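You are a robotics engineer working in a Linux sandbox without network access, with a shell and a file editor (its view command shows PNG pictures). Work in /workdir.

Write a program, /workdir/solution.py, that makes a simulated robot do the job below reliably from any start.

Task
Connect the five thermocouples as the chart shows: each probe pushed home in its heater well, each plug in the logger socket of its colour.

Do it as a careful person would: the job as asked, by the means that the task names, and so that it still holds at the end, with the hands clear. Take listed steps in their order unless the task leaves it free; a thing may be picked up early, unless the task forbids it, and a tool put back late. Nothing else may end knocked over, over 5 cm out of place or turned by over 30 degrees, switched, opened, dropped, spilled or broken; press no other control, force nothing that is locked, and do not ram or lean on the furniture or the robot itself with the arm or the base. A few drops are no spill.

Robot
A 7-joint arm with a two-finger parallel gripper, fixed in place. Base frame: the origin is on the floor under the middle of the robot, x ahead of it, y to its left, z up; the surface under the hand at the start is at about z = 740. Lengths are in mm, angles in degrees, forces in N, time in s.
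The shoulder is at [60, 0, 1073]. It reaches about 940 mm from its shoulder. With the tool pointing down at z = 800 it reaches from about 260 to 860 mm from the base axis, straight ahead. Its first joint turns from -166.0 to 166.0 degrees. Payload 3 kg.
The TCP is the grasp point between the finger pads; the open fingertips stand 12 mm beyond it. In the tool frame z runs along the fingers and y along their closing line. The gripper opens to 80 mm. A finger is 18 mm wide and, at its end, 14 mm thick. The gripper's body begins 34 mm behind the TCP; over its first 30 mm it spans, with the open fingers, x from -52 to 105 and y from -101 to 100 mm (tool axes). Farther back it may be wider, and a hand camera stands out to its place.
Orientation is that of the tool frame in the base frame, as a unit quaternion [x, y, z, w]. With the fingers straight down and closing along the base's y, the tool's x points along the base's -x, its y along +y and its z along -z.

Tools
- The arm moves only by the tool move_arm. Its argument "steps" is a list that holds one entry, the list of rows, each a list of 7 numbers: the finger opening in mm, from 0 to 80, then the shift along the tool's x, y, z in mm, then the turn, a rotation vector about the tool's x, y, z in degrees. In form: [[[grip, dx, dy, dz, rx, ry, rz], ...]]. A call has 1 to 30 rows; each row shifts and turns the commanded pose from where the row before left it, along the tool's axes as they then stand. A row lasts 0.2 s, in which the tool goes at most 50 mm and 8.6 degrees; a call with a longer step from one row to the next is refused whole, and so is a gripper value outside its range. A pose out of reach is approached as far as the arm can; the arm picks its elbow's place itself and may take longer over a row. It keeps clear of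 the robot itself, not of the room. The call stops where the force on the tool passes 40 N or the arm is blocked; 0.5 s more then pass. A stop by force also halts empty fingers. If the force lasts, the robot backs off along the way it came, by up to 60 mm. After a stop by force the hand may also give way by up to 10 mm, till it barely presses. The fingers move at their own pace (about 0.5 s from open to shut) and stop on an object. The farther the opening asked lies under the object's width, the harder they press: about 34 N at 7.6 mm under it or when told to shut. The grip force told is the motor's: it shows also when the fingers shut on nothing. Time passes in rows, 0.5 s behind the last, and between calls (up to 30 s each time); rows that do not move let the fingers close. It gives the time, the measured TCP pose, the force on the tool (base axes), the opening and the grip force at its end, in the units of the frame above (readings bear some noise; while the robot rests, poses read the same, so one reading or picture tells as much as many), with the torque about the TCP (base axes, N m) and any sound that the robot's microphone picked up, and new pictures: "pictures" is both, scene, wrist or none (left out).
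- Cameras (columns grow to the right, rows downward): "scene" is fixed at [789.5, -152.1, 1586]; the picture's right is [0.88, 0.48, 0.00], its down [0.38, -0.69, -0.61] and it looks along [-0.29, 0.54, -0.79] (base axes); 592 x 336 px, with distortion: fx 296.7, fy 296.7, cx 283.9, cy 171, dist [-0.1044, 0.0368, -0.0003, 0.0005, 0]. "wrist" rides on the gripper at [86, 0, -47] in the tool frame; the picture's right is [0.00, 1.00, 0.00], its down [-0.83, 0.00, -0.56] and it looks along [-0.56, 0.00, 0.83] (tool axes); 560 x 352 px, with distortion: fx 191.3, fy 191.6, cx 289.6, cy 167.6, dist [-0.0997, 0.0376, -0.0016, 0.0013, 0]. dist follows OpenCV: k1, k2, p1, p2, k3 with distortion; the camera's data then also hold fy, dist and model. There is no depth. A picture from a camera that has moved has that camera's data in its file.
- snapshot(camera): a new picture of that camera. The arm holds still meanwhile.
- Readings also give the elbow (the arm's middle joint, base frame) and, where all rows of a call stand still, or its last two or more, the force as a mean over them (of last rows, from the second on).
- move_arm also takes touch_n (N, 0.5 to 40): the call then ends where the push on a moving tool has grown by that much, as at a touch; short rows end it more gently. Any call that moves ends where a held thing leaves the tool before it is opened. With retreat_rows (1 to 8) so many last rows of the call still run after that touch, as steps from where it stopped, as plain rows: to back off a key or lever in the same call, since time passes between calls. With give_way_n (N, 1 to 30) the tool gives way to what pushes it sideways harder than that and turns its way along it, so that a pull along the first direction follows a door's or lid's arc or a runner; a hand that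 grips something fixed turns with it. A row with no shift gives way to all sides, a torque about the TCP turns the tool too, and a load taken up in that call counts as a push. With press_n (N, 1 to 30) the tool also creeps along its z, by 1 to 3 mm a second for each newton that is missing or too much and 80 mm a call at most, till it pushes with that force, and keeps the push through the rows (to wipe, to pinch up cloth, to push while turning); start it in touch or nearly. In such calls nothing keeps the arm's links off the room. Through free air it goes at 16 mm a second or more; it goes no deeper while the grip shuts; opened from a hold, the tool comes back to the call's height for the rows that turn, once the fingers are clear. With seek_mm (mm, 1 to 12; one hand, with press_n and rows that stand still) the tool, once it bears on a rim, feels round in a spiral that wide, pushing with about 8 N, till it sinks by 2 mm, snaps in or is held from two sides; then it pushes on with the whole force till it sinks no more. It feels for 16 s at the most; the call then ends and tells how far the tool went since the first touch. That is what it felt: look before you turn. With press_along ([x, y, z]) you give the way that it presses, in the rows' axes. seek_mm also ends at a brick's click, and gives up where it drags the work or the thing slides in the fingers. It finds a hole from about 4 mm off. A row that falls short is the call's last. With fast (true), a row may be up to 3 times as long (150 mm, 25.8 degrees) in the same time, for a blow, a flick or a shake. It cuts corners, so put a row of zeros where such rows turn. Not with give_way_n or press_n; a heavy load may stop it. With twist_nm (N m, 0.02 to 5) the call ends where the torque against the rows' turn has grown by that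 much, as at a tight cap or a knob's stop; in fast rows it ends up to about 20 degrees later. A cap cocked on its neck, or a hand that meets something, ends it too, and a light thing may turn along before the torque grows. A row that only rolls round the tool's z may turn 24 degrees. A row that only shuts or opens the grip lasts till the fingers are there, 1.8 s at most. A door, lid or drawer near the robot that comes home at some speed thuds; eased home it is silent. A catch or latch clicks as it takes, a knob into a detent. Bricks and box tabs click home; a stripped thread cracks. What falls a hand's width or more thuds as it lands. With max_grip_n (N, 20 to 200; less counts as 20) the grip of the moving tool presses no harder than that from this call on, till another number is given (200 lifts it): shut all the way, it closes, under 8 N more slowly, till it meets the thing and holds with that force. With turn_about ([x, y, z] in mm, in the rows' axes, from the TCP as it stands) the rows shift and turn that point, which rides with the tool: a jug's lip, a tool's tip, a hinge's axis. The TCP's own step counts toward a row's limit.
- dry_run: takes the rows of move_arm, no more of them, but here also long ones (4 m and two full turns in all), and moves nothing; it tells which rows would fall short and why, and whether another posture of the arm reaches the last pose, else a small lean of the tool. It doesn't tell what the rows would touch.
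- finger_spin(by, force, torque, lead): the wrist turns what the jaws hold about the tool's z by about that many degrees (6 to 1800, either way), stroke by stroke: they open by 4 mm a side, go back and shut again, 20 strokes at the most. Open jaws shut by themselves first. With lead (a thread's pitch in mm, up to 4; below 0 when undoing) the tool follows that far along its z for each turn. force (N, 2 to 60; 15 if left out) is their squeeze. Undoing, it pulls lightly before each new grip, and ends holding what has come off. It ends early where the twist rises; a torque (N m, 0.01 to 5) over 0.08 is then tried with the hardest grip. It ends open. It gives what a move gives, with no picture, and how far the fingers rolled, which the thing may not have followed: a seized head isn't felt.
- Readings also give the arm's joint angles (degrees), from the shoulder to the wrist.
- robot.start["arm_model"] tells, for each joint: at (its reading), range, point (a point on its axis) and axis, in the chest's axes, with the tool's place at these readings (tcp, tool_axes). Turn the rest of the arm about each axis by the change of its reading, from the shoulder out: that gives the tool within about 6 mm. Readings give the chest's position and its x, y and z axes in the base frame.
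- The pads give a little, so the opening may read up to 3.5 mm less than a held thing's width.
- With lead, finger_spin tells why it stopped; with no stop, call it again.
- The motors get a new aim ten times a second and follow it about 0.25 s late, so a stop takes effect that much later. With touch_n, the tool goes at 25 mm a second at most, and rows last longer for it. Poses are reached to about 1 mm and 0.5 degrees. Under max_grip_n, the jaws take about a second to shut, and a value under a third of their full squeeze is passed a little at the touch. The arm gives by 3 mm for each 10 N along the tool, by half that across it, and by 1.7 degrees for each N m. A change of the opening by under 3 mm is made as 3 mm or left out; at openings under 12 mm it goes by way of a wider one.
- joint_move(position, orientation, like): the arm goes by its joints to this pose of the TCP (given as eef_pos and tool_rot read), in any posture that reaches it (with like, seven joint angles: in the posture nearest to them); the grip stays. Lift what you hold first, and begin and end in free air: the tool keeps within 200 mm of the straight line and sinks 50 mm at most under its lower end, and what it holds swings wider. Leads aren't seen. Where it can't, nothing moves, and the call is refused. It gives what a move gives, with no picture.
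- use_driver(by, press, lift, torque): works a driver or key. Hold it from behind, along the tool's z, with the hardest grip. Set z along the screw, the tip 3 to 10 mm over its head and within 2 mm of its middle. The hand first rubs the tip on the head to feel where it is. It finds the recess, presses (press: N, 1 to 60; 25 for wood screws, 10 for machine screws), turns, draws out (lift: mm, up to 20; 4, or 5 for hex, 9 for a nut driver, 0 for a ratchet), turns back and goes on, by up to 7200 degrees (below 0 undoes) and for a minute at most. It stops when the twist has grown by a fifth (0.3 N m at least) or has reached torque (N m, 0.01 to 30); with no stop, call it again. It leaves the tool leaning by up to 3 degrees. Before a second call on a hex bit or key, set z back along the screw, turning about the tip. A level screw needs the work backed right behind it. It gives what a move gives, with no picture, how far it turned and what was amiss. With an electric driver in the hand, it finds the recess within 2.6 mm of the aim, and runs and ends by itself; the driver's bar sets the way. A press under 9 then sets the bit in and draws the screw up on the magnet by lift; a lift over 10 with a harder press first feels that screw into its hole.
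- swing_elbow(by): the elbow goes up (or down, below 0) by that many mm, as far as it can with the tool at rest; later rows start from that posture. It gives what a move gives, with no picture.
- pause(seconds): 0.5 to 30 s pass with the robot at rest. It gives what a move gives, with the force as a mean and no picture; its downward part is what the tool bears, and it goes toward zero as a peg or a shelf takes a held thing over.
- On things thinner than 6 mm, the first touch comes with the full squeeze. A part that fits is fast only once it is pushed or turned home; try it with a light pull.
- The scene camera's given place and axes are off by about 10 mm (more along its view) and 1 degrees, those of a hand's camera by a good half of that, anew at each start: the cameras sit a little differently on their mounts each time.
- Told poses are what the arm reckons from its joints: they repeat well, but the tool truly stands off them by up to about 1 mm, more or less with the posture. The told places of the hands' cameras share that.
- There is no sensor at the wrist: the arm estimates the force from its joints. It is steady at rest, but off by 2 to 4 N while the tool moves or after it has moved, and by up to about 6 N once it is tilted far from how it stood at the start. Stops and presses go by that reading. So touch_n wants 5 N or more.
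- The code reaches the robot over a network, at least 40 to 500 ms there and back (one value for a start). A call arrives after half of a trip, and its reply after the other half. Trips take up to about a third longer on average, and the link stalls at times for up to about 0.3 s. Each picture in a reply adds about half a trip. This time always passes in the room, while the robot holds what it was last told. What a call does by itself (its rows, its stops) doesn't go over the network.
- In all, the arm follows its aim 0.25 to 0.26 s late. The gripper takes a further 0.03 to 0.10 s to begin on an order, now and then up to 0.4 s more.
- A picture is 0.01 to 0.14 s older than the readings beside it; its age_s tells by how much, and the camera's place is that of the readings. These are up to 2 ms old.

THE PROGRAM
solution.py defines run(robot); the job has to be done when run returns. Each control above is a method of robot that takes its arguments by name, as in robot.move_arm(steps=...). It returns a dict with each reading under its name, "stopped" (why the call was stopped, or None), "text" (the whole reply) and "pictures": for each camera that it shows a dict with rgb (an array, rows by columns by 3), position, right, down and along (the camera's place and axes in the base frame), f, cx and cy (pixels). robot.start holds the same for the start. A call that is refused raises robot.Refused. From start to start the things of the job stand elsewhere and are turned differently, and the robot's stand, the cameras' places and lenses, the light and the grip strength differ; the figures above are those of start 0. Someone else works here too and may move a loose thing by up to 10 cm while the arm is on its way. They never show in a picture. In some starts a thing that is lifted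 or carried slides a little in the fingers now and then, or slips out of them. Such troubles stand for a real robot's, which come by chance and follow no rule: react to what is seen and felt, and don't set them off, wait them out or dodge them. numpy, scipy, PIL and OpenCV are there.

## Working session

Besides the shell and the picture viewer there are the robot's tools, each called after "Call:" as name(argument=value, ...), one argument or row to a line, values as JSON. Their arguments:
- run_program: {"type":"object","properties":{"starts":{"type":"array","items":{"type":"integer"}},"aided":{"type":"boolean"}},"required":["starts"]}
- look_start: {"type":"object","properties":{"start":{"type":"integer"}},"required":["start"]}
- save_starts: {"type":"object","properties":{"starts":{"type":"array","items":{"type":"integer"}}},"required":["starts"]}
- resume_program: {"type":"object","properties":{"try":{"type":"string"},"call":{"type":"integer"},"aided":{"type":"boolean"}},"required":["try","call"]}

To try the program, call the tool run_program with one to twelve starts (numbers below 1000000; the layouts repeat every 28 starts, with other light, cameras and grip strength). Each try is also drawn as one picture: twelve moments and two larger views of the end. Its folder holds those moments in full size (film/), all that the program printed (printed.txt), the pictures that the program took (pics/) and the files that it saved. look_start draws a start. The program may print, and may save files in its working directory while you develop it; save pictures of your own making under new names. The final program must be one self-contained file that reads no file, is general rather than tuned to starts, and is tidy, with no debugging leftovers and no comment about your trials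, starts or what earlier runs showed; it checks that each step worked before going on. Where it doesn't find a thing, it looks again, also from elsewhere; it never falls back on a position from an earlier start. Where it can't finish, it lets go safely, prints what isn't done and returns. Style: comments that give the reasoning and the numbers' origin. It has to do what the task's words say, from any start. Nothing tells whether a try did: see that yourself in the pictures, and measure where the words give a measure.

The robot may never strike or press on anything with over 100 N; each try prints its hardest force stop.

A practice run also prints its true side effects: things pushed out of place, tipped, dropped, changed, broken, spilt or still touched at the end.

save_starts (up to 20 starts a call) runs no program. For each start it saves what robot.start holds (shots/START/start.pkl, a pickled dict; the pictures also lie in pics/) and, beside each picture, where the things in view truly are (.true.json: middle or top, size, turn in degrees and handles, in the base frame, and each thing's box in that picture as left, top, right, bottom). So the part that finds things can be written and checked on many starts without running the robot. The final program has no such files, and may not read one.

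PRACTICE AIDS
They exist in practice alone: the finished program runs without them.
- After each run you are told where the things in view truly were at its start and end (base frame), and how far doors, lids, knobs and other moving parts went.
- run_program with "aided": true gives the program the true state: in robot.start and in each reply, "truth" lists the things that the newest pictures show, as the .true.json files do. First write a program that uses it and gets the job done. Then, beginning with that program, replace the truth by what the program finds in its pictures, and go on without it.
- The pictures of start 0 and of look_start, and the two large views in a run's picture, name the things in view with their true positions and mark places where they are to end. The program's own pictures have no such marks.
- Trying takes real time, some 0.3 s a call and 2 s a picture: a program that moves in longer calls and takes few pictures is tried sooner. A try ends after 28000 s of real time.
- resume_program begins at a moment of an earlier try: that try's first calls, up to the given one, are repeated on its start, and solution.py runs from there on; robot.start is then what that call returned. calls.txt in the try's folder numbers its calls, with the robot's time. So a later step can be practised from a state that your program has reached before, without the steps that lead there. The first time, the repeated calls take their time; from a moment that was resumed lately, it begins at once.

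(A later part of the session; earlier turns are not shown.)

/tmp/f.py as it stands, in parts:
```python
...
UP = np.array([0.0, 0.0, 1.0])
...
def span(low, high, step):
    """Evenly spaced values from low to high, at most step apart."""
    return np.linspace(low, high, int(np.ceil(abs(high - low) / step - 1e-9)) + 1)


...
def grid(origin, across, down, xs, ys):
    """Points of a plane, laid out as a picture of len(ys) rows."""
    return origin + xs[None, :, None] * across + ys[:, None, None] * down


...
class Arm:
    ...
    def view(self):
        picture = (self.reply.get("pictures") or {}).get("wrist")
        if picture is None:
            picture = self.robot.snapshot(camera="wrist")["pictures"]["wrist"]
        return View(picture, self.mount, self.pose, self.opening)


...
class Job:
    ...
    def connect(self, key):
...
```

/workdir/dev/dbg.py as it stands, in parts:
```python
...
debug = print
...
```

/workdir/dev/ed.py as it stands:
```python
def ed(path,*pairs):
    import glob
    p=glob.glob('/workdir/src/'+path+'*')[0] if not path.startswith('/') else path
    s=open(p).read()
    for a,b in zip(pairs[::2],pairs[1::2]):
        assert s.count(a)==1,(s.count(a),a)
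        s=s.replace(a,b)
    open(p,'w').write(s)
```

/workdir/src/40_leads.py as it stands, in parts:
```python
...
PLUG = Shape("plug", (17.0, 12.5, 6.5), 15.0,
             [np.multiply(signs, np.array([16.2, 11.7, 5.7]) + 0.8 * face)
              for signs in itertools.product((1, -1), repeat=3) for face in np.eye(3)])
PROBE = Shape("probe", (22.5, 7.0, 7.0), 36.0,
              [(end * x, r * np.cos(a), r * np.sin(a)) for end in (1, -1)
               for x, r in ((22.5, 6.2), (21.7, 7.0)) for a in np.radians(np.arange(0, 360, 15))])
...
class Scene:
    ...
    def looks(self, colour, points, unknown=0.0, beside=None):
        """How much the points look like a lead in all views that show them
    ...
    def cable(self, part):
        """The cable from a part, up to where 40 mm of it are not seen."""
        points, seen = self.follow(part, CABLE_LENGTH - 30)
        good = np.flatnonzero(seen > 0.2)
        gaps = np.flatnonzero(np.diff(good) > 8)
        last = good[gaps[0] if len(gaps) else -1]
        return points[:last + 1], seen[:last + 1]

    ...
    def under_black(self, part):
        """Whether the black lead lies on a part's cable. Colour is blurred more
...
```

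```bash
cd /workdir; cat src/60_job.py
```

```text
# ---------------------------------------------------------------- the job

MAX_STEPS, MAX_ROUNDS = 6, 3
MAX_OUT = {PLUG: 1.25, PROBE: 2.0}     # twice the error of measuring how far a part stands out
SNAG_FORCE = 14.0          # well over the 6 N by which the reading drifts
FIRST_PUSH, FULL_PUSH = 22.0, 30.0     # enough for most push fits, and for the tightest, which take 25 N
SWINGS = (100, 0, 100, 0, -100, 0)     # turns to reseat a probe with; 100 keeps the wrist within its range
# How a nose may be off: (in the plane between the pads, across it, the pitch
# that a plug then has). A hole takes it from about 1.2 mm and 5 degrees off.
# A plug either has pivoted about its middle, or it lay propped on its pins.
TOUCHES = ([(0, 0, 0), (-2, 0, -6), (2, 0, 4), (-4, 0, -11), (4, 0, 7), (-4.5, 0, -19), (-6, 0, -12), (6, 0, 11)]
           + [(swung, sideways, 2 * swung) for swung in (-1, 1) for sideways in (1.7, -1.7)]
           + [(-8, 0, -15), (8, 0, 15), (-10, 0, -18), (10, 0, 18)])


class Snag(Trouble):
    """The lead is caught or hemmed in; the others have to go first."""


class Job:
    def __init__(self, arm):
        self.arm = arm
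        self.bench = Bench(arm)
        self.room = Room(self.bench)
        self.held = None       # the Part in the fingers, posed in the tool frame
        self.taken = None      # the Grasp that picked it up
        self.failed = []       # Grasps that caught nothing, or the wrong thing
        self.unsure = set()    # parts that are in their seats, but maybe not home
        self.swings = {}       # for each seated part, the turns left to reseat it with

    # -- getting about

    def go(self, *path, **options):
        stopped = self.arm.move(*path, **options)
        if stopped:
            raise (Snag if "touch_n" in options else Trouble)("the hand was " + str(stopped))

    def route(self, goal):
        return self.room.route(self.arm.here, goal, max(self.arm.opening, self.arm.grip), self.held)

    def arrive(self, path, **options):
        """Follows a path, takes a picture and checks that the hand got there."""
        self.go(*path, settle=2, pictures=PICTURES, **options)
        miss = path[-1][0].inverse() @ self.arm.pose
        if np.linalg.norm(miss.p) > 8 or np.linalg.norm(turn_vector(miss.R)) > 4:
            raise Trouble("the arm fell short")

    # -- looking

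    def sight(self):
        return Sight(self.arm.view(), self.bench)

    def views(self, eyes):
        """The scene from these camera places, of which the first is high up."""
        arm, sights = self.arm, []
        arm.grip = 80.0
        for eye in eyes:
            pose = camera_pose(eye, azimuth_of(self.bench.logger.x))
            outward = unit((pose.p - SHOULDER) * [1, 1, 0])
            distance = (pose.p - SHOULDER) @ outward
            stop = upright_stop(pose.p + outward * max(330 - distance, 0), winding(pose))
            self.go(*self.route(stop), settle=2, pictures="wrist")
            if not sights and arm.askew:
                arm.repose(*stop)
                arm.look()
            sights.append(self.sight())
        return Scene(sights, self.bench)

    def over_heater(self):
        return self.views([self.bench.logger.at(0, v, 270) for v in (-60, 60)])

    def survey(self, centre):
        """Three views of a place, none from straight above it, where the
        ceiling light glares on the plugs. Notes the loose parts they show."""
        logger = self.bench.logger
        side = self.room.side(centre)
        scene = self.views([centre * [1, 1, 0] + logger.R @ [-back, side * out, TABLE_Z + height]
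                            for back, out, height in ((190, 0, 310), (90, 70, 250), (110, -50, 250))])
        for key in itertools.product(COLOURS, (PLUG, PROBE)):
            if key not in self.room.seated:
                part, known = scene.find(*key), self.room.loose.get(key)
                if known is not None and np.linalg.norm(known.pose.p - centre) < 200:
                    del self.room.loose[key]
                # A poor match does not oust what was seen somewhere else.
                if (part is not None and np.linalg.norm(part.pose.p - centre) < 330
                        and (part.match > 0.65 or key not in self.room.loose)):
                    part.free = scene.free_length(part)
                    self.room.loose[key] = part
        return scene

    def locate(self, colour, shape):
        """Looks where the part was last seen, then all round the logger."""
        key, logger = (colour, shape), self.bench.logger
        places = [logger.at(u, v, 0) for u, v in ((0, 0), (60, 280), (60, -280), (150, 440), (150, -440))]
        for _ in range(8):
            known = self.room.loose.get(key)
            if known is None and not places:
                break
            centre = known.pose.p if known else places.pop(0)
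            scene = self.survey(centre)
            part = self.room.loose.get(key)
            if part is not None and np.linalg.norm(part.pose.p - centre) < 130:
                return part, scene
        raise Trouble("it is nowhere to be seen")

    # -- taking and leaving

    def untried(self, grasps):
        """The first few grasps that have not failed before."""
        return itertools.islice((g for g in grasps if not any(map(g.resembles, self.failed))), 10)

    def can_reach(self, grasp, part=None, put=None):
        """Whether the arm really gets to a grasp, and with the part to its
        seat or to the Grasp that puts it down."""
        room, lifted = self.room, grasp.raised(HOVER)
        try:
            path = self.route(lifted) + [grasp.pose, lifted]
            if put is not None:
                path += room.route(lifted, put.raised(HOVER), grasp.width, as_held(part, grasp.pose)) + [put.pose]
            elif part is not None:
                held = as_held(part, grasp.pose)
                path += room.delivery(lifted, held) + [room.seat(*part.key).pose @ held.pose.inverse()]
        except Trouble:
            return False
        return self.arm.can_follow(*path)

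    def hover(self, grasp):
        arm, pose = self.arm, grasp.pose
        path = self.route(grasp.raised(HOVER))
        # Fingers that point away from the robot bend the wrist back to its
        # limit, unless the forearm is rolled over first.
        away = wrap(azimuth_of(pose.z) - azimuth_of(pose.p - SHOULDER))
        if angle_between(pose.z, -UP) > 40 and abs(away) < 45 and np.linalg.norm(pose.p - SHOULDER) < 830:
            high, heading = grasp.raised(TABLE_Z + 230 - pose.p[2])
            if arm.repose(high, heading, 135 if heading < azimuth_of(pose.p - SHOULDER) else -135):
                path = [grasp.raised(HOVER)]
        arm.grip = grasp.opening
        self.arrive(path)

    def lower(self, pose, feel=False):
        """Down to a pose, the last of the way gently; False if something is in
        the way. To feel for the table it aims 5 mm lower: the arm gives 3 mm
        before it senses 10 N."""
        stopped = self.arm.move(pose.shifted(UP * 18), step=5, touch_n=12)
        if not stopped:
            stopped = self.arm.move(pose.shifted(-UP * 5 * feel), step=2.5, touch_n=9)
        down = self.arm.pose.p[2] < pose.p[2] + 4.5
        if stopped:
            self.arm.move(self.arm.pose.shifted(UP * 0.6))
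        return down

    def take(self, part, grasp):
        """Picks a part up and lifts it."""
        arm = self.arm
        self.failed.append(grasp)
        self.hover(grasp)
        # It may have been moved since the survey, so it is measured afresh.
        now = fit_part([self.sight()], part, (6, 6, 0.3, 0.01, 10 if part.tilt > 1 else 0.3, 10), (9, 6, 3, 2))
        shift = now.pose.p - part.pose.p
        skew = wrap(azimuth_of(now.pose.x) - azimuth_of(part.pose.x))
        debug("hover", round(now.match, 2), shift.round(1), round(skew, 1))
        pose = upright(now.pose.p * [1, 1, 0], skew) @ grasp.pose.shifted(-part.pose.p * [1, 1, 0])
        if (now.match < 0.4 or np.linalg.norm(shift) > 6 or abs(skew) > 12
                or not self.room.fits(pose, grasp.opening, self.room.fixed, 1, -1)):
            raise Trouble("it is not where it was seen")
        self.close(grasp.moved(pose), now)
        self.go(arm.pose.shifted(UP * HOVER), step=12, settle=2, pictures=SPARE)
        self.check_grip()
        self.failed.pop()
        debug("held", truly(arm, self.held, True))

    def close(self, grasp, part):
        """From above a grasp, down and onto the part."""
        if not self.lower(grasp.pose):
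            raise Trouble("the fingers did not get all the way down")
        self.arm.set_grip(0, pictures=SPARE)
        self.taken = grasp.moved(self.arm.pose)
        self.check_grip()
        self.held = as_held(part, self.arm.pose)

    def check_grip(self):
        # The pads give by up to 3.5 mm.
        if not -4 < self.arm.opening - self.taken.width < 1.5:
            raise Trouble(f"the fingers are {self.arm.opening:.1f} mm apart")

    def put_down(self, grasp):
        self.arrive(self.route(grasp.raised(30)), step=20, touch_n=SNAG_FORCE)
        self.lower(grasp.pose)
        self.let_go(grasp.opening)

    def let_go(self, opening):
        self.held = None
        self.arm.set_grip(opening)
        self.arm.move(self.arm.pose.shifted(-self.arm.pose.z * HOVER), step=12, settle=2, pictures=PICTURES)

    def recover(self):
        """Empties the hand, if possible where it took its load, and raises it."""
        arm = self.arm
        if self.held is not None and arm.opening > 1:
            heading, lean = heading_and_lean(self.taken.pose.R)
            try:
                # The very same pose may need a posture that the arm has left since.
                for swing, share in itertools.product((0, 30, -30, 60), (1, 0.6)):
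                    axes = turn(UP * swing) @ turn(share * lean) @ tool_axes(heading)
                    back = self.taken.moved(Pose(self.taken.pose.p + UP, axes))
                    if (self.room.fits(back.pose, back.opening, self.room.fixed, 1, -1)
                            and arm.can_follow(*self.route(back.raised(30)), back.pose)):
                        return self.put_down(back)
            except Trouble as trouble:
                print("while laying it back:", trouble)
            below = [arm.pose.shifted(-UP * drop) for drop in span(0, max(arm.pose.p[2] - TABLE_Z - 16, 5), 5)]
            arm.move(*itertools.takewhile(lambda pose: self.room.fits(pose, arm.opening, self.room.solids(self.held)),
                                          below), touch_n=9)
        self.let_go(min(arm.opening + 12, 80) if arm.grip == 0 else arm.grip)

    # -- making a part handy

    def shift(self, part, scene, grasps):
        """Lays a part down where it is handy; False if it cannot be taken."""
        grasps = list(itertools.islice(filter(self.can_reach, self.untried(grasps)), 4))
        solids = self.room.solids(part)
        levelling = turn(unit(np.cross(UP, part.pose.x)) * (90 - angle_between(part.pose.x, UP)))
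        for laid, change in itertools.islice(self.room.resting_places(part, scene), 25 if grasps else 0):
            for grasp in grasps:
                # The part squares up to the fingers, so their skew counts as turned already.
                skew = wrap(4 * (winding(grasp.pose) - azimuth_of(part.pose.x))) / 4
                middle = laid.pose.p * [1, 1, 0] + UP * (part.pose.p[2] - underside(part) + TABLE_Z + 1)
                motion = Pose(middle, turn(UP * (change - skew)) @ levelling)
                put = grasp.moved(motion @ grasp.pose.shifted(-part.pose.p))
                if (self.room.allows(put, solids) and abs(winding(put.pose) - winding(grasp.pose)) < 185
                        and self.can_reach(grasp, part, put)):
                    debug("shift", self.bench.logger.to_local(laid.pose.p).round(), change, "w", grasp.width)
                    self.take(part, grasp)
                    self.room.laid.setdefault(part.key, []).append(laid.pose.p)
                    self.put_down(put)
                    self.room.loose[part.key] = laid
                    return True
        return False

    def tow(self, part, scene):
        """Draws a part out by its cable; False if that cannot be done."""
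        plans = (plan for plan in self.room.tows(part, scene) if not any(map(plan[0].resembles, self.failed)))
        for grasp, pull, laid in itertools.islice(plans, 6):
            if self.can_reach(grasp):
                self.failed.append(grasp)
                debug("tow", self.bench.logger.to_local(grasp.pose.p).round(), (pull @ self.bench.logger.R).round())
                self.hover(grasp)
                if self.lower(grasp.pose, feel=True):
                    self.arm.set_grip(0)
                if not 0.5 < self.arm.opening < 5:
                    raise Trouble("the fingers missed the cable")
                start = self.arm.pose.shifted(UP * TOW_HEIGHT)
                self.room.loose[part.key] = laid
                self.arm.move(start, start.shifted(pull), step=5, touch_n=12)
                self.let_go(grasp.opening)
                return True
        return False

    def nudge(self, part):
        """Shoves a part out of a tight spot; False if that cannot be done."""
        plans = (plan for alone in (True, False) for plan in self.room.nudges(part, alone)
                 if not any(map(plan[0].resembles, self.failed)))
        for grasp, push in itertools.islice(plans, 6):
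            if self.can_reach(grasp):
                self.failed.append(grasp)
                debug("nudge", self.bench.logger.to_local(grasp.pose.p).round(), (push @ self.bench.logger.R).round())
                self.hover(grasp)
                if self.lower(grasp.pose):
                    self.arm.move(grasp.pose.shifted(push), step=5, touch_n=10)
                self.let_go(grasp.opening)
                return True
        return False

    def free(self, part, scene):
        """Does the least disturbing thing that makes a part handier."""
        def shift_cleanly(one):
            return not one.covered and self.shift(one, scene, self.room.grasps(moving_grasps, one, scene))

        if not (any(map(shift_cleanly, [part] + self.room.neighbours(part))) or self.tow(part, scene)
                or self.shift(part, scene, self.room.grasps(moving_grasps, part)) or self.nudge(part)):
            raise Snag("there is no way to take it")

    # -- seating

    def depth(self, seat):
        """How far the held part still is from home."""
        return float((seat.pose.p - (self.arm.pose @ self.held.pose).p) @ seat.pose.x)

    def entries(self, seat, home):
        """Gets the nose into its hole, and yields the pose to push on to.

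        A part pivots easily between the pads, so its nose may be off in the
        plane between them, and rubbing it about would only pivot it more.
        It is set down lightly at one place after another instead."""
        arm, way, nose = self.arm, seat.pose.x, seat.shape.nose
< truncated lines 296-316 >
... a probe home. Under a downward push the arm bends outward,
        which wedges a probe in its well unless the hand gives way."""
        self.arm.move(settle=11, press_n=force, give_way_n=4, press_along=(-UP @ self.arm.pose.R).tolist())
        debug("pressed", self.arm.pose.p[2], self.arm.force, "snap" * ("snap" in self.arm.heard))

    def push(self, home, seat):
        """Pushes the held part on till it snaps home and lets go; False if it jams."""
        arm = self.arm
        beyond = home.shifted(seat.pose.x * 24)      # the arm gives up to 21 mm under the full push
        bears = arm.move(beyond, step=1.5, touch_n=FIRST_PUSH, pictures=SPARE)
        short = self.depth(seat)
        debug("pushed", round(short, 1), (self.arm.force @ seat.pose.R).round(1), "snap" * ("snap" in arm.heard))
        # A probe also snaps in on top of a cable, 3.5 mm short.
        on_cable = seat.shape is PROBE and "snap" in arm.heard and 2.6 < short < 5.5
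        if seat.shape is PLUG:
            # It may snap in a millimetre short, so it gets the full force in any case.
            arm.move(beyond, step=1.5, touch_n=FULL_PUSH + 3)
            debug("pushed", round(self.depth(seat), 1), (self.arm.force @ seat.pose.R).round(1), "snap" * ("snap" in arm.heard))
        elif bears:
            # No harder than it takes, as a weak grip slides down the handle.
            for force in (FIRST_PUSH, FULL_PUSH):
                if "snap" not in arm.heard and self.depth(seat) > -2:
                    self.press_down(force)
        if "snap" not in arm.heard and self.depth(seat) > 5:
            return False
        self.unsure.discard(seat.key)
        if "snap" not in arm.heard or on_cable:
            self.unsure.add(seat.key)
        self.room.note_seated(seat)
        self.let_go(2 * seat.shape.half[1] + 9)
        return True

    def insert(self, seat, approach=()):
        home, nose = seat.pose @ self.held.pose.inverse(), seat.shape.nose
        before = home.shifted(-seat.pose.x * (nose + 14))
        self.go(*(approach or [before]), step=10, touch_n=SNAG_FORCE, pictures=PICTURES)
        self.arm.heard.discard("snap")
        if not any(self.push(aim, seat) for aim in itertools.islice(self.entries(seat, home), 3)):
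            self.arm.move(self.arm.pose.shifted(-seat.pose.x * nose), before, step=4)
            raise Trouble("it does not go in")

    def seat(self, part, grasp):
        seat = self.room.seat(*part.key)
        self.room.origins[part.key] = part.pose.p
        self.take(part, grasp)
        self.arrive(self.room.delivery(self.arm.here, self.held), step=20, touch_n=SNAG_FORCE)
        debug("held", truly(self.arm, self.held, True))
        # A cable that a probe's tip pushed ahead would end up under its handle,
        # so it passes over all of them and comes down behind them.
        behind = (seat.pose @ self.held.pose.inverse()).shifted(self.bench.heater.x * 8 + UP * PROBE.nose)
        self.insert(seat, [behind.shifted(UP * height) for height in (LOOP_HEIGHT, 6) if part.shape is PROBE])
        self.swings.pop(seat.key, None)
        self.settle(seat)

    def standing_out(self, seat):
        """How far a part stands out of its seat, seen from where the hand is
        after letting it go; None if it is not there."""
        if seat.shape is PLUG:
            pose = Pose(seat.pose.p + UP * (HOVER + 8), tool_axes(azimuth_of(seat.pose.x)))
        else:
            axes = tool_axes(azimuth_of(self.bench.heater.x), PROBE_LEAN)
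            pose = Pose(seat.pose.p - (HOVER + 15) * axes[:, 2], axes)
        found = None
        for aside in (0, 25, -25):
            stop = pose.shifted(aside * pose.y + abs(aside) * UP)
            if np.linalg.norm(self.arm.pose.p - stop.p) > 22:
                self.arrive(self.route((stop, winding(stop))))
            sight = self.sight()
            out = sight.probe_out(seat) if seat.shape is PROBE else Scene([sight], self.bench).plug_out(seat)
            debug("out", out and round(out, 1), truly(self.arm, seat))
            found = found if out is None else out
            # A cable across the view may hide the part, or make it look far out.
            if out is not None and out < 6:
                break
        return found

    def rake(self, seat):
        """Draws the held probe out and leads its tip round the well, just
        above the block. A cable stays about where it is pushed."""
        heater = self.bench.heater
        middle = (seat.pose @ self.held.pose.inverse()).shifted(UP * (PROBE.nose + 2))
        self.go(middle, step=2.5, settle=2, give_way_n=8)
        # At 22 mm the handle still clears the next probe.
        spiral = [middle.shifted(heater.R @ level(angle) * 22 * min(angle / 180, 1)) for angle in span(0, 540, 30)]
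        self.arm.move(*spiral, middle, step=12, touch_n=9, pictures=PICTURES)

    def reseat(self, seat, swing, out=0.0):
        """Draws a part back and pushes it home again. With a swing, a probe is
        turned meanwhile, which moves its own cable aside; without, it rakes
        away what lies round its well."""
        arm, plug = self.arm, seat.shape is PLUG
        heading = azimuth_of((self.bench.logger if plug else self.bench.heater).x)
        part = Part(*seat.key, seat.pose.shifted(-seat.pose.x * out))
        # So high on a handle, the palm clears the cables of the other probes.
        grasp = Grasp(Pose(part.pose.p + UP * (7 if plug else 18), tool_axes(heading)),
                      2 * seat.shape.half[1] + 11, 2 * seat.shape.half[1])
        if arm.askew:
            self.over_heater()
        self.hover(grasp)
        if not plug:
            # The cable leaves the probe backward; turning toward the side where it comes round unwinds it.
            swing *= self.sight().cable_side(seat)
        self.close(grasp, part)
        if plug or not swing:
            heard = set(arm.heard)
            # The arm gives up to 8 mm before the push fit does.
            if plug:
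                self.go(arm.pose.shifted(-seat.pose.x * 20), step=2)
            else:
                self.rake(seat)
            arm.heard = heard
            del self.room.seated[seat.key]
            return self.insert(seat)
        lifted = arm.pose.shifted(UP * np.clip(13 - out, 0, 9))
        arm.move(lifted, (Pose(lifted.p, tool_axes(heading + swing)), heading + swing),
                 step=2, swing=6, twist_nm=1.0, settle=2, pictures=SPARE)
        self.check_grip()
        self.press_down(FULL_PUSH)
        self.unsure.discard(seat.key)      # it was not out far enough to snap again
        self.let_go(grasp.opening)

    def settle(self, seat):
        """Makes sure that a part is home: it also snaps in on top of a cable,
        and then stands out by 3 mm."""
        swings = self.swings.setdefault(seat.key, list(SWINGS))
        while True:
            out = self.standing_out(seat)
            if out is None:
                del self.room.seated[seat.key]
                self.unsure.discard(seat.key)
                raise Trouble("it is not in its seat")
            if out < MAX_OUT[seat.shape] and seat.key not in self.unsure:
                return
            self.unsure.add(seat.key)
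            if not swings:
                return
            self.reseat(seat, swings.pop(0), max(out, 0.0))

    # -- the order of work

    def take_stock(self):
        """The colours in the order of plugging: on each side from the logger
        outward, so that each cable is laid on top of those before it."""
        logger, outward = self.bench.logger, dict.fromkeys(COLOURS, 999.0)
        for side in (-1, 1):
            self.survey(logger.at(60, side * 280, 0))
        for (colour, shape), part in self.room.loose.items():
            if shape is PLUG:
                # Both the plug and the stretch of cable behind it count; to the left is above 0.
                leg = logger.to_local(part.pose.p - np.outer(span(0, CABLE_LENGTH / 2, 10), part.pose.x))
                distances = np.linalg.norm(leg - [-90, 0, 0], axis=1)
                # A plug under the next lead, some 100 mm on, would be threaded through it, so it waits.
                outward[colour] = np.copysign((distances[0] + distances.min()) / 2 + 100 * part.covered, leg[0, 1])
        debug("outward", {k: round(v) for k, v in outward.items()})

        def urgency(colour):
            # Between the sides: a cable to an outer well passes the inner ones, so its probe should come later.
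            beyond = sum(other / outward[colour] > 1 for other in outward.values())
            return beyond, abs(self.bench.well_of[colour] - 2)

        return sorted(COLOURS, key=urgency, reverse=True)

    def advance(self, key, steps, misses):
        """One step with a part: seats it, or else makes it handy."""
        seat = self.room.seat(*key)
        try:
            part, scene = self.locate(*key)
        except Trouble:
            # It may have stayed in its seat when something went wrong there.
            if key not in self.room.origins or self.standing_out(seat) is None:
                raise
            self.room.note_seated(seat)
            self.unsure.add(key)
            return self.settle(seat)
        debug("==", part.colour, part.shape.name, self.bench.logger.to_local(part.pose.p).round(), round(wrap(azimuth_of(part.pose.x) - azimuth_of(self.bench.logger.x))), round(part.match, 2), "free", part.free, truly(self.arm, part))
        if np.linalg.norm(part.pose.p - seat.pose.p) < 10:      # a cable only hid it
            return self.room.note_seated(seat)
        # Three misses in a row mean that something unseen is in the way where it lies.
        if misses > 2 and (self.nudge(part) or self.tow(part, scene)):
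            return
        # A tilt is seen only roughly, so at first such a part is laid flat.
        if (not part.covered and part.tilt < 7 + 5 * steps
                and (part.shape is PROBE or scene.imprint(part) > MIN_IMPRINT)):
            # If two moves have not freed it, a kink keeps its own cable near; the grip tells whether that is caught.
            for grasp in self.untried(self.room.grasps(working_grasps, part, scene if steps < 2 else None)):
                if self.can_reach(grasp, part):
                    return self.seat(part, grasp)
        self.free(part, scene)

    def make_way(self, key):
        """Parks a probe that a later cable would sweep into the logger's corner."""
        known = self.room.loose.get(key)
        # Its own plug may have dragged it by some 150 mm since it was seen.
        if known is not None and self.room.swept().query(known.pose.p)[0] < 150:
            part, scene = self.locate(*key)
            gap = self.room.swept().query(part.pose.to_world([[0, 0, 0], [55, 0, 0]]))[0].min()
            debug("==", part.colour, "park", self.bench.logger.to_local(part.pose.p).round(), round(wrap(azimuth_of(part.pose.x) - azimuth_of(self.bench.logger.x))), round(part.match, 2), "free", part.free, "gap", round(gap))
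            # Carried over a lead that lies on its cable, it would get linked with it.
            if gap < SWEEP_GAP / 2 and not PROBE.nose + PROBE.half[0] < part.free < FREE_ENOUGH:
                self.shift(part, scene, self.room.grasps(moving_grasps, part, scene))

    def attempt(self, key, action, *arguments):
        """Returns what went wrong, or None."""
        try:
            action(*arguments)
        except Trouble as trouble:
            print(f"{key[0]} {key[1].name}: {trouble}")
            self.recover()
            return trouble
        return None

    def connect(self, key):
        misses = 0
        for steps in range(MAX_STEPS):
            if key in self.room.seated or (steps > 1 and key not in self.room.loose):
                return
            trouble = self.attempt(key, self.advance, key, steps, misses)
            # A part may slip out by chance; that points to a snag only if the step before failed, too.
            if isinstance(trouble, Snag) and (misses or "left the tool" not in str(trouble)):
                # A caught probe is tried by a wider way at once, as the next leads would pin its cable.
                again = key[1] is PROBE and key in self.room.origins and key not in self.room.snagged
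                self.room.snagged.add(key)
                if not again:
                    return
            misses = misses + 1 if trouble else 0

    def inspect(self):
        """Looks everything over from above, as later work may have pulled on
        a lead; returns the seated parts that need a closer look."""
        logger = self.bench.logger
        front = self.views([logger.at(*eye) for eye in ((-130, 0, 310), (-110, 60, 230), (-110, -60, 230))])
        back = self.over_heater()
        amiss, popped = [], "pop" in self.arm.heard      # the sound of a push fit coming out
        self.arm.heard.clear()
        for key, seat in self.room.seated.items():
            outs = [front.plug_out(seat)] if seat.shape is PLUG else [s.probe_out(seat) for s in back.sights]
            debug("inspect", key[0], key[1].name, outs)
            if popped or key in self.unsure or not any(out is not None and out < MAX_OUT[seat.shape] for out in outs):
                amiss.append(seat)
        return amiss

    def undone(self):
        return [key for key in itertools.product(COLOURS, (PLUG, PROBE))
                if key not in self.room.seated or key in self.unsure]

    def work(self):
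        """All plugs go first, as a connected lead hangs across the sockets
        beside its own. The probes go in reverse, so no two cables get linked."""
        order = self.take_stock()
        for _ in range(MAX_ROUNDS):
            self.failed.clear()
            # What fails at first may work once the other leads have gone, hence twice.
            for colour in 2 * order:
                if colour in self.room.unplugged():
                    self.connect((colour, PLUG))
                    if colour not in self.room.unplugged():
                        self.attempt((colour, PROBE), self.make_way, (colour, PROBE))
            for colour in 2 * [colour for colour, shape in reversed(self.room.seated) if shape is PLUG]:
                self.connect((colour, PROBE))
            for seat in self.inspect():
                self.attempt(seat.key, self.settle, seat)
            if not self.undone():
                break
        self.views([self.bench.logger.at(-150, 0, 330)])


def run(robot):
    try:
        job = Job(Arm(robot))
    except Trouble as trouble:
        return print("Nothing is connected:", trouble)
    try:
        job.work()
    except Exception as fault:      # whatever it is, the hand must not be left holding a lead
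        print("Giving up:", repr(fault))
        job.recover()
    undone = [f"{colour} {shape.name}" for colour, shape in job.undone()]
    print("Not home: " + ", ".join(undone) if undone else "All five thermocouples are connected.")
```

```bash
cd /workdir; sed -n 325,406p src/40_leads.py; cat dev/mkres.py; cat dev/ub.py
```

```text
        score, out = self.prints(seat, 8)
        if score > 0.55:
            return float(out + 1)
        seen = fit_part(self.sights, seat, (6, 0.3, 0.3, 0.01, 0.01, 0.3), (4, 2, 1.5))
        return float((seat.pose.p - seen.pose.p) @ seat.pose.x + 1) if seen.match > 0.25 else None

    def tail_evidence(self, part):
        """The body is the same both ways; the black strain relief and the
        cable behind it mark its back end."""
        relief = part.tail + part.pose.x * np.array([[2.0], [4.0]])
        return self.looks("black", relief, 0.4).mean() + self.follow(part, 60)[1].mean()

    def follow(self, part, length):
        """Traces the cable from a part step by step, keeping the 150 best
        smooth curves. Returns the best one and how well each point is seen."""
        step, lowest = TRACE_STEP, TABLE_Z + CABLE_RADIUS
        bends = np.radians([(a, b) for a in (-30, -16, -7, 0, 7, 16, 30) for b in (-22, -8, 0, 8, 22)])
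        paths, ways = part.tail[None, None], -part.pose.x[None]
        seen, totals = np.ones((1, 1)), np.zeros(1)
        for _ in range(int(length / step)):
            left = np.cross(UP + 1e-3, ways)
            left /= np.linalg.norm(left, axis=1, keepdims=True)
            turned = (ways[:, None] + bends[:, :1] * left[:, None]
                      + bends[:, 1:] * np.cross(ways, left)[:, None]).reshape(-1, 3)
            parent = np.repeat(np.arange(len(ways)), len(bends))
            ends = paths[parent, -1]
            turned[:, 2] = np.maximum(turned[:, 2], (lowest - ends[:, 2]) / step)
            turned /= np.linalg.norm(turned, axis=1, keepdims=True)
            ends = ends + step * turned
            looks = self.looks(part.colour, ends, 0.12)
            gain = (np.sqrt(looks) - 2.0 * (1 - (turned * ways[parent]).sum(1))
                    - 0.012 * np.minimum(ends[:, 2] - lowest, 6))
            order = np.argsort(-(totals[parent] + gain))
            cells = np.round(np.c_[ends / 1.5, turned * 4][order]) @ (41.0 ** np.arange(6))
            keep = order[np.sort(np.unique(cells, return_index=True)[1])[:150]]
            paths = np.concatenate([paths[parent[keep]], ends[keep, None]], 1)
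            seen = np.c_[seen[parent[keep]], looks[keep]]
            ways, totals = turned[keep], totals[parent[keep]] + gain[keep]
        return paths[0], seen[0]

    def cable(self, part):
        """The cable from a part, up to where 40 mm of it are not seen."""
        points, seen = self.follow(part, CABLE_LENGTH - 30)
        good = np.flatnonzero(seen > 0.2)
        gaps = np.flatnonzero(np.diff(good) > 8)
        last = good[gaps[0] if len(gaps) else -1]
        return points[:last + 1], seen[:last + 1]

    def crest(self, part, length):
        """A point for each millimetre along the top of a part's cable."""
        cable, _ = self.follow(part, length)
        stations = span(0, len(cable) - 1, 1 / TRACE_STEP)
        return np.stack([np.interp(stations, np.arange(len(cable)), c) for c in cable.T], 1) + UP

    def under_black(self, part):
        """Whether the black lead lies on a part's cable. Colour is blurred more
        than brightness, so it shows only as a dark gap with black on both sides."""
        line = self.crest(part, FREE_ENOUGH)
        bright = np.array([s.view.at(line[None], s.rgb)[0].max(-1) for s in self.sights])
        bright[np.isnan([s.sample("black", s.view.pixels(line)) for s in self.sights])] = 0
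        bright = bright.sum(0) + 1e-3
        for i in range(12, len(line) - 9):
            along = unit(line[i + 8] - line[i - 8])
            gap = bright[i] / min(bright[i - 8], bright[i + 8])
            if gap < 0.85:
                flanks = self.looks("black", grid(line[i], np.cross(UP, along), along, np.array([-7, 7]), span(-9, 9, 1)))
                yield i, round(gap, 2), round(flanks.max(0).min(), 2), round(self.looks(part.colour, line[[i - 8, i + 8]]).min(), 2)

    def free_length(self, part):
        """The length from the nose to the first lead that lies on top: at a
        crossing the upper colour is the one seen."""
        half, nose = part.shape.half, part.shape.nose
        xs = span(half[0] + nose, -half[0] - RELIEF, 1.0)
        ridge = part.pose.p + xs[:, None] * part.pose.x + UP * np.where(abs(xs) < half[0], half[2] + 2, 4)[:, None]
        line = np.r_[ridge, self.crest(part, FREE_ENOUGH - len(xs))]
        others = {name: self.looks(name, line) for name in COLOURS if name != part.colour}
        if "black" in others:
            others["black"][:len(xs) + 3] = 0      # print, relief and shadows are dark, too
        above = np.flatnonzero(np.max(list(others.values()), 0) > self.looks(part.colour, line) + 0.3)
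        return float(above[0]) if len(above) else FREE_ENOUGH


from off import *
L,b=bench_of(int(sys.argv[1]),int(sys.argv[2]))
s=', '.join('%s=%s'%(k,'Pose(%r,np.array(%r))'%(v.p.tolist(),v.R.tolist()) if isinstance(v,Pose) else repr({a:int(c) for a,c in v.items()})) for k,v in vars(b).items())
open('pre.py','w').write('\n\nimport types\ndef Bench(arm):\n    b = types.SimpleNamespace(%s)\n    arm.mount = b.mount; b.grey = np.full(3, 150.0)\n    return b\n'%s)
from off import *
import re
for a in sys.argv[1:]:
    run,st=map(int,a.split(':')); L,b=bench_of(run,st); c=0; black=False
    for l in open(glob.glob(f'/workdir/runs/{run:03d}_start{st}/trace.txt')[0]):
        if l[0].isdigit(): c=int(l.split()[0])
        w=l.split()
        if l.startswith('>> ==') and w[3]=='probe':
            if w[2]=='black': continue
            idx=[i for i in range(c+1) if (L[i][2].get('pictures') or {}).get('wrist') and not (i+1<=c and L[i+1][0]=='joint_move')][-3:]
            sc=Scene([Sight(wview(L[i][2],b.mount),b) for i in idx],b); p=sc.find(w[2],PROBE)
            r=list(sc.under_black(p)) if p else []
            r=[x for x in r if x[2]>0.2]
            if r: print(run,st,c,w[2],[float(x) for x in min(r,key=lambda x:x[1])],flush=True)
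    del L
```

```bash
cd /workdir; sed -n 292,320p src/60_job.py; cat src/35_room.py; sed -n 1,40p src/00_head.py
```

```text
        A part pivots easily between the pads, so its nose may be off in the
        plane between them, and rubbing it about would only pivot it more.
        It is set down lightly at one place after another instead."""
        arm, way, nose = self.arm, seat.pose.x, seat.shape.nose
        tip = seat.pose.at(seat.shape.half[0] + nose, 0, 0)
        for swung, sideways, pitch in TOUCHES:
            offset = swung * np.cross(home.y, way) + sideways * home.y
            spin = turn(home.y * pitch * (seat.shape is PLUG))
            aim = Pose(tip + offset + spin @ (home.p - tip), spin @ home.R)
            if swung and not self.room.fits(aim, arm.opening, self.room.fixed, 2, 0):
                continue
            arm.move(aim.shifted(-way * (nose + 5)), step=5, swing=4, touch_n=9)
            arm.move(aim.shifted(-way * (nose + 3)), aim.shifted(-way * 0.4 * nose), step=1.5, touch_n=8)
            if seat.shape is PROBE and swung and self.depth(seat) < nose - 4:
                # There is no room to lean the hand more; coming back over the well sets a probe straight.
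                aim = home.shifted(0.25 * offset)
                arm.move(aim.shifted(-way * self.depth(seat)), aim.shifted(-way * 0.4 * nose), step=1.2, touch_n=10)
            self.check_grip()
            debug("entered", swung, sideways, round(nose - self.depth(seat), 1), (arm.force @ seat.pose.R).round(1))
            if self.depth(seat) < 0.7 * nose:
                yield aim
            self.go(arm.pose.shifted(-way * max(nose + 4 - self.depth(seat), 3)), step=4)

    def press_down(self, force):
        """Presses a probe home. Under a downward push the arm bends outward,
        which wedges a probe in its well unless the hand gives way."""
        self.arm.move(settle=11, press_n=force, give_way_n=4, press_along=(-UP @ self.arm.pose.R).tolist())
        debug("pressed", self.arm.pose.p[2], self.arm.force, "snap" * ("snap" in self.arm.heard))

# ---------------------------------------------------------------- room to move

class Box:
    """A solid between two corners in a frame."""

    def __init__(self, frame, low, high):
        low, high = np.array(low, float), np.array(high, float)
        self.pose = Pose(frame.to_world((low + high) / 2), frame.R)
        self.half = np.abs(high - low) / 2

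    def distance(self, points):
        """From the surface; below 0 inside."""
        beyond = np.abs(self.pose.to_local(points)) - self.half
        return np.linalg.norm(np.maximum(beyond, 0), axis=-1) + np.minimum(beyond.max(-1), 0)

    def depth(self, eye, rays, margin=0.0):
        """How far each ray runs before it meets the box; inf if it misses."""
        start, way = self.pose.to_local(eye), rays @ self.pose.R + 1e-9
        near, far = -np.inf, np.inf
        for k in range(3):
            middle, half = -start[k] / way[..., k], (self.half[k] + margin) / np.abs(way[..., k])
            near, far = np.maximum(near, middle - half), np.minimum(far, middle + half)
        return np.where((near < far) & (far > 0), near, np.inf)


def fixtures(bench):
    """The equipment as boxes."""
    depth, width, height = LOGGER_SIZE
    board = bench.chart @ Pose(np.zeros(3), turn([0, CHART_TILT, 0]))
    return {"logger": Box(bench.logger, (0, -width / 2, 0), (depth, width / 2, height)),
            "logger lugs": Box(bench.logger, (28, -152, 0), (54, 152, 5)),
            "cord outlet": Box(bench.logger, (depth, width / 2, 0), (depth + 42, width / 2 + 26, 8)),
            "heater base": Box(bench.heater, (-58, -129, 0), (51, 129, 42)),
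            "heater lugs": Box(bench.heater, (-13, -152, 0), (13, 152, 5)),
            "heater": Box(bench.heater, (-39, -116, 0), (33, 116, WELL_HEIGHT)),
            "chart": Box(board, (-3, -215, 0), (110, 215, 305))}


def slab(xs, ys, z, step=11.0):
    return np.array([(x, y, z) for x in span(*xs, step) for y in span(*ys, step)])


def finger_points(opening):
    """The fingers in the tool frame; they thicken from 14 to 26 mm upward."""
    return np.concatenate([
        slab((-FINGER_HALF_WIDTH, FINGER_HALF_WIDTH), side * (opening / 2 + np.array([0, thick])), z, 7)
        for side in (1, -1) for z, thick in ((FINGER_TIP, 14), (3, 14), (-6, 15), (-20, 22), (-32, 26))])


# The rest of the hand in the tool frame, in slices: the described envelope,
# filled in from scene pictures of the hand.
HAND_POINTS = np.concatenate(
    [slab((-half, half), (-102, 102), z)                                   # body
     for z, half in ((-34, 13), (-42, 20), (-56, 24), (-70, 26), (-85, 30), (-100, 32))]
    + [slab((-54, -25), (-21, 21), z) for z in (-44, -60, -75, -90)]       # cable box
    + [slab(xs, (-17, 17), z)                                              # camera
       for z, xs in ((-51, (98, 105)), (-61, (86, 110)), (-71, (72, 117)), (-88, (35, 95)))]
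    + [slab((-50, 50), (-50, 50), z, 25) for z in (-125, -160, -200, -250)])   # wrist


def flange_of(pose):
    """From the shoulder to the flange. It lies 207 mm behind the TCP, and the
    wrist joint 88 mm beside it (from arm_model)."""
    return pose.at(0, 0, -207) - SHOULDER


def winding(pose):
    """The unwrapped heading of a pose. The last joint (-209 to 119 degrees)
    turns it from 111 to the right of outward to 201 to the left, with 8 to spare."""
    middle = azimuth_of(flange_of(pose)) + 21
    return middle + wrap(heading_and_lean(pose.R)[0] - middle)


def in_reach(pose, spare=20.0):
    """The stretched arm gets the wrist joint 715 mm from the shoulder. A hand
    that leans far gets any heading, as the forearm then rolls with it."""
    flange = flange_of(pose)
    along = flange @ pose.z
    return (190 < np.hypot(along, np.linalg.norm(flange - along * pose.z) - 88) < 715 - spare
            and (winding(pose) > azimuth_of(flange) - 111 or angle_between(pose.z, -UP) > 40))


def upright_stop(place, heading):
    """The nearest (pose, heading) with the fingers down that the arm can take."""
    outward = azimuth_of(place - SHOULDER)
    heading = float(np.clip(heading, outward - 108, outward + 198))
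    pose = Pose(place, tool_axes(heading))
    while not in_reach(pose) and (pose.p - SHOULDER) @ level(outward) > 400:
        pose = pose.shifted(-10 * level(outward))
    return pose, heading


"""Connect five thermocouples: plugs into the logger, probes into the heater.

Lengths are in mm, angles in degrees, forces in N.
"""
import itertools

import cv2
import numpy as np
from scipy.optimize import least_squares, linear_sum_assignment
from scipy.spatial import cKDTree
from scipy.spatial.transform import Rotation

UP = np.array([0.0, 0.0, 1.0])

# From the robot's description.
TABLE_Z = 740.0
SHOULDER = np.array([60.0, 0.0, 1073.0])
CAMERA_IN_TOOL = np.array([86.0, 0.0, -47.0])
FINGER_TIP = 12.0          # the fingertips stand this far beyond the TCP
FINGER_HALF_WIDTH = 9.0

# Sizes of the equipment, triangulated from hand-camera pictures.
LOGGER_SIZE = (77.0, 256.0, 58.0)      # depth, width, height
SOCKET_PITCH, SOCKET_HEIGHT, PIN_GAP = 47.0, 36.0, 11.1
WELL_PITCH, WELL_HEIGHT = 42.0, 88.3
WELLS_BEHIND_FACE = 136.0              # only centres the search for the wells
TABLE_EDGE = -180.0                    # the bench top ends this far before the logger
CHART_TILT = 28.0
CHART_ROWS = 211.0 - 39.5 * np.arange(5)          # up the board from its foot
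CHART_LEAD, CHART_DIGIT, CHART_SOCKET = -143.0, -25.0, 119.0   # columns

# Hues of the lead colours once the grey bench is made neutral.
HUES = {"yellow": 48.0, "orange": 23.0, "blue": 214.0, "purple": 271.0}
HUE_RANGES = {"yellow": 13.0, "orange": 13.0, "blue": 17.0, "purple": 28.0}
SATURATIONS = {"yellow": 0.55, "orange": 0.55, "blue": 0.48, "purple": 0.36}
COLOURS = ("black",) + tuple(HUES)
MIN_MATCH = 0.5            # true outlines score 0.5 to 0.9
MIN_IMPRINT = 0.62         # a plug's print, read the right way round, scores more
```

```bash
cd /workdir/dev; cat > /tmp/e.py <<'EOF'
from ed import ed
ed('40', '''        """Whether the black lead lies on a part's cable. Colour is blurred more
        than brightness, so it shows only as a dark gap with black on both sides."""''',
'''        """Whether the black lead lies on a part's cable. Colour is blurred more than
        brightness, so it shows only as a gap, about half as bright, with black on both sides."""''',
'''            gap = bright[i] / min(bright[i - 8], bright[i + 8])
            if gap < 0.85:
                flanks = self.looks("black", grid(line[i], np.cross(UP, along), along, np.array([-7, 7]), span(-9, 9, 1)))
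                yield i, round(gap, 2), round(flanks.max(0).min(), 2), round(self.looks(part.colour, line[[i - 8, i + 8]]).min(), 2)
''',
'''            if bright[i] < 0.7 * min(bright[i - 8], bright[i + 8]):
                flanks = grid(line[i], np.cross(UP, along), along, np.array([-7, 7]), span(-9, 9, 1))
                if (self.looks("black", flanks).max(0).min() > 0.5
                        and self.looks(part.colour, line[[i - 8, i + 8]]).min() > 0.4):
                    return True
        return False
''')
ed('60', '''        # Three misses in a row mean''',
'''        # Hoisted along and dropped among the dark equipment, the black probe would be lost from view.
        black = ("black", PROBE)
        if (part.shape is PROBE and key != black and not steps and black not in self.room.origins
                and ("black", PLUG) in self.room.seated and scene.under_black(part)):
            debug("under black")
            return self.connect(black)
        # Three misses in a row mean''')
EOF
PYTHONPATH=. python3 /tmp/e.py; sed -i 's/r=list(sc.under_black(p)) if p else \[\]/r=sc.under_black(p) if p else False/; /r=\[x for x in r if/d; s/if r: print(run,st,c,w\[2\].*/if r: print(run,st,c,w[2],flush=True)/' ub.py; cat build.sh; sh build.sh; time python3 ub.py 49:623 49:595 2>&1 | tail; grep -n "origins" ../src/*.py
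```

```text
#!/bin/sh
cd /workdir && cat src/*.py $@ dev/dbg.py > solution.py && python3 -m py_compile solution.py && rm -rf __pycache__
  File "/workdir/dev/ub.py", line 4, in <module>
    run,st=map(int,a.split(':')); L,b=bench_of(run,st); c=0; black=False
                                      ~~~~~~~~^^^^^^^^
  File "/workdir/dev/off.py", line 24, in bench_of
    f=f'/workdir/dev/cache/b{run}_{start}.pkl'; L=load(run,start)
                                                  ~~~~^^^^^^^^^^^
  File "/workdir/dev/off.py", line 6, in load
    L=pickle.load(open(glob.glob(f'/workdir/runs/{int(run):03d}_start{start}/log.pkl')[0],'rb'))
                       ~~~~~~~~~~~~~~~~~~~~~~~~~~~~~~~~~~~~~~~~~~~~~~~~~~~~~~~~~~~~~~~^^^
IndexError: list index out of range
../src/50_plan.py:117:        self.origins = {}                      # from where each part was last carried to its seat
../src/50_plan.py:240:            extra += 400 * (self.side(self.origins.get(part.key, part.pose.p)) * logger.to_local(places)[:, 1] < 0)
../src/60_job.py:359:        self.room.origins[part.key] = part.pose.p
../src/60_job.py:485:            if key not in self.room.origins or self.standing_out(seat) is None:
../src/60_job.py:495:        if (part.shape is PROBE and key != black and not steps and black not in self.room.origins
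../src/60_job.py:542:                again = key[1] is PROBE and key in self.room.origins and key not in self.room.snagged
real	0m10.140s
user	0m9.181s
sys	0m0.704s
```

```bash
cd /workdir/dev; ls ../runs | tail -14 | tr '\n' ' '; python3 ub.py 49:623 2>&1 | tail -5
```

```text
047_start172 048_start172 049_start508 049_start513 049_start515 049_start520 049_start525 049_start527 049_start530 049_start531 049_start536 049_start552 049_start556 049_start623 49 623 204 orange
```

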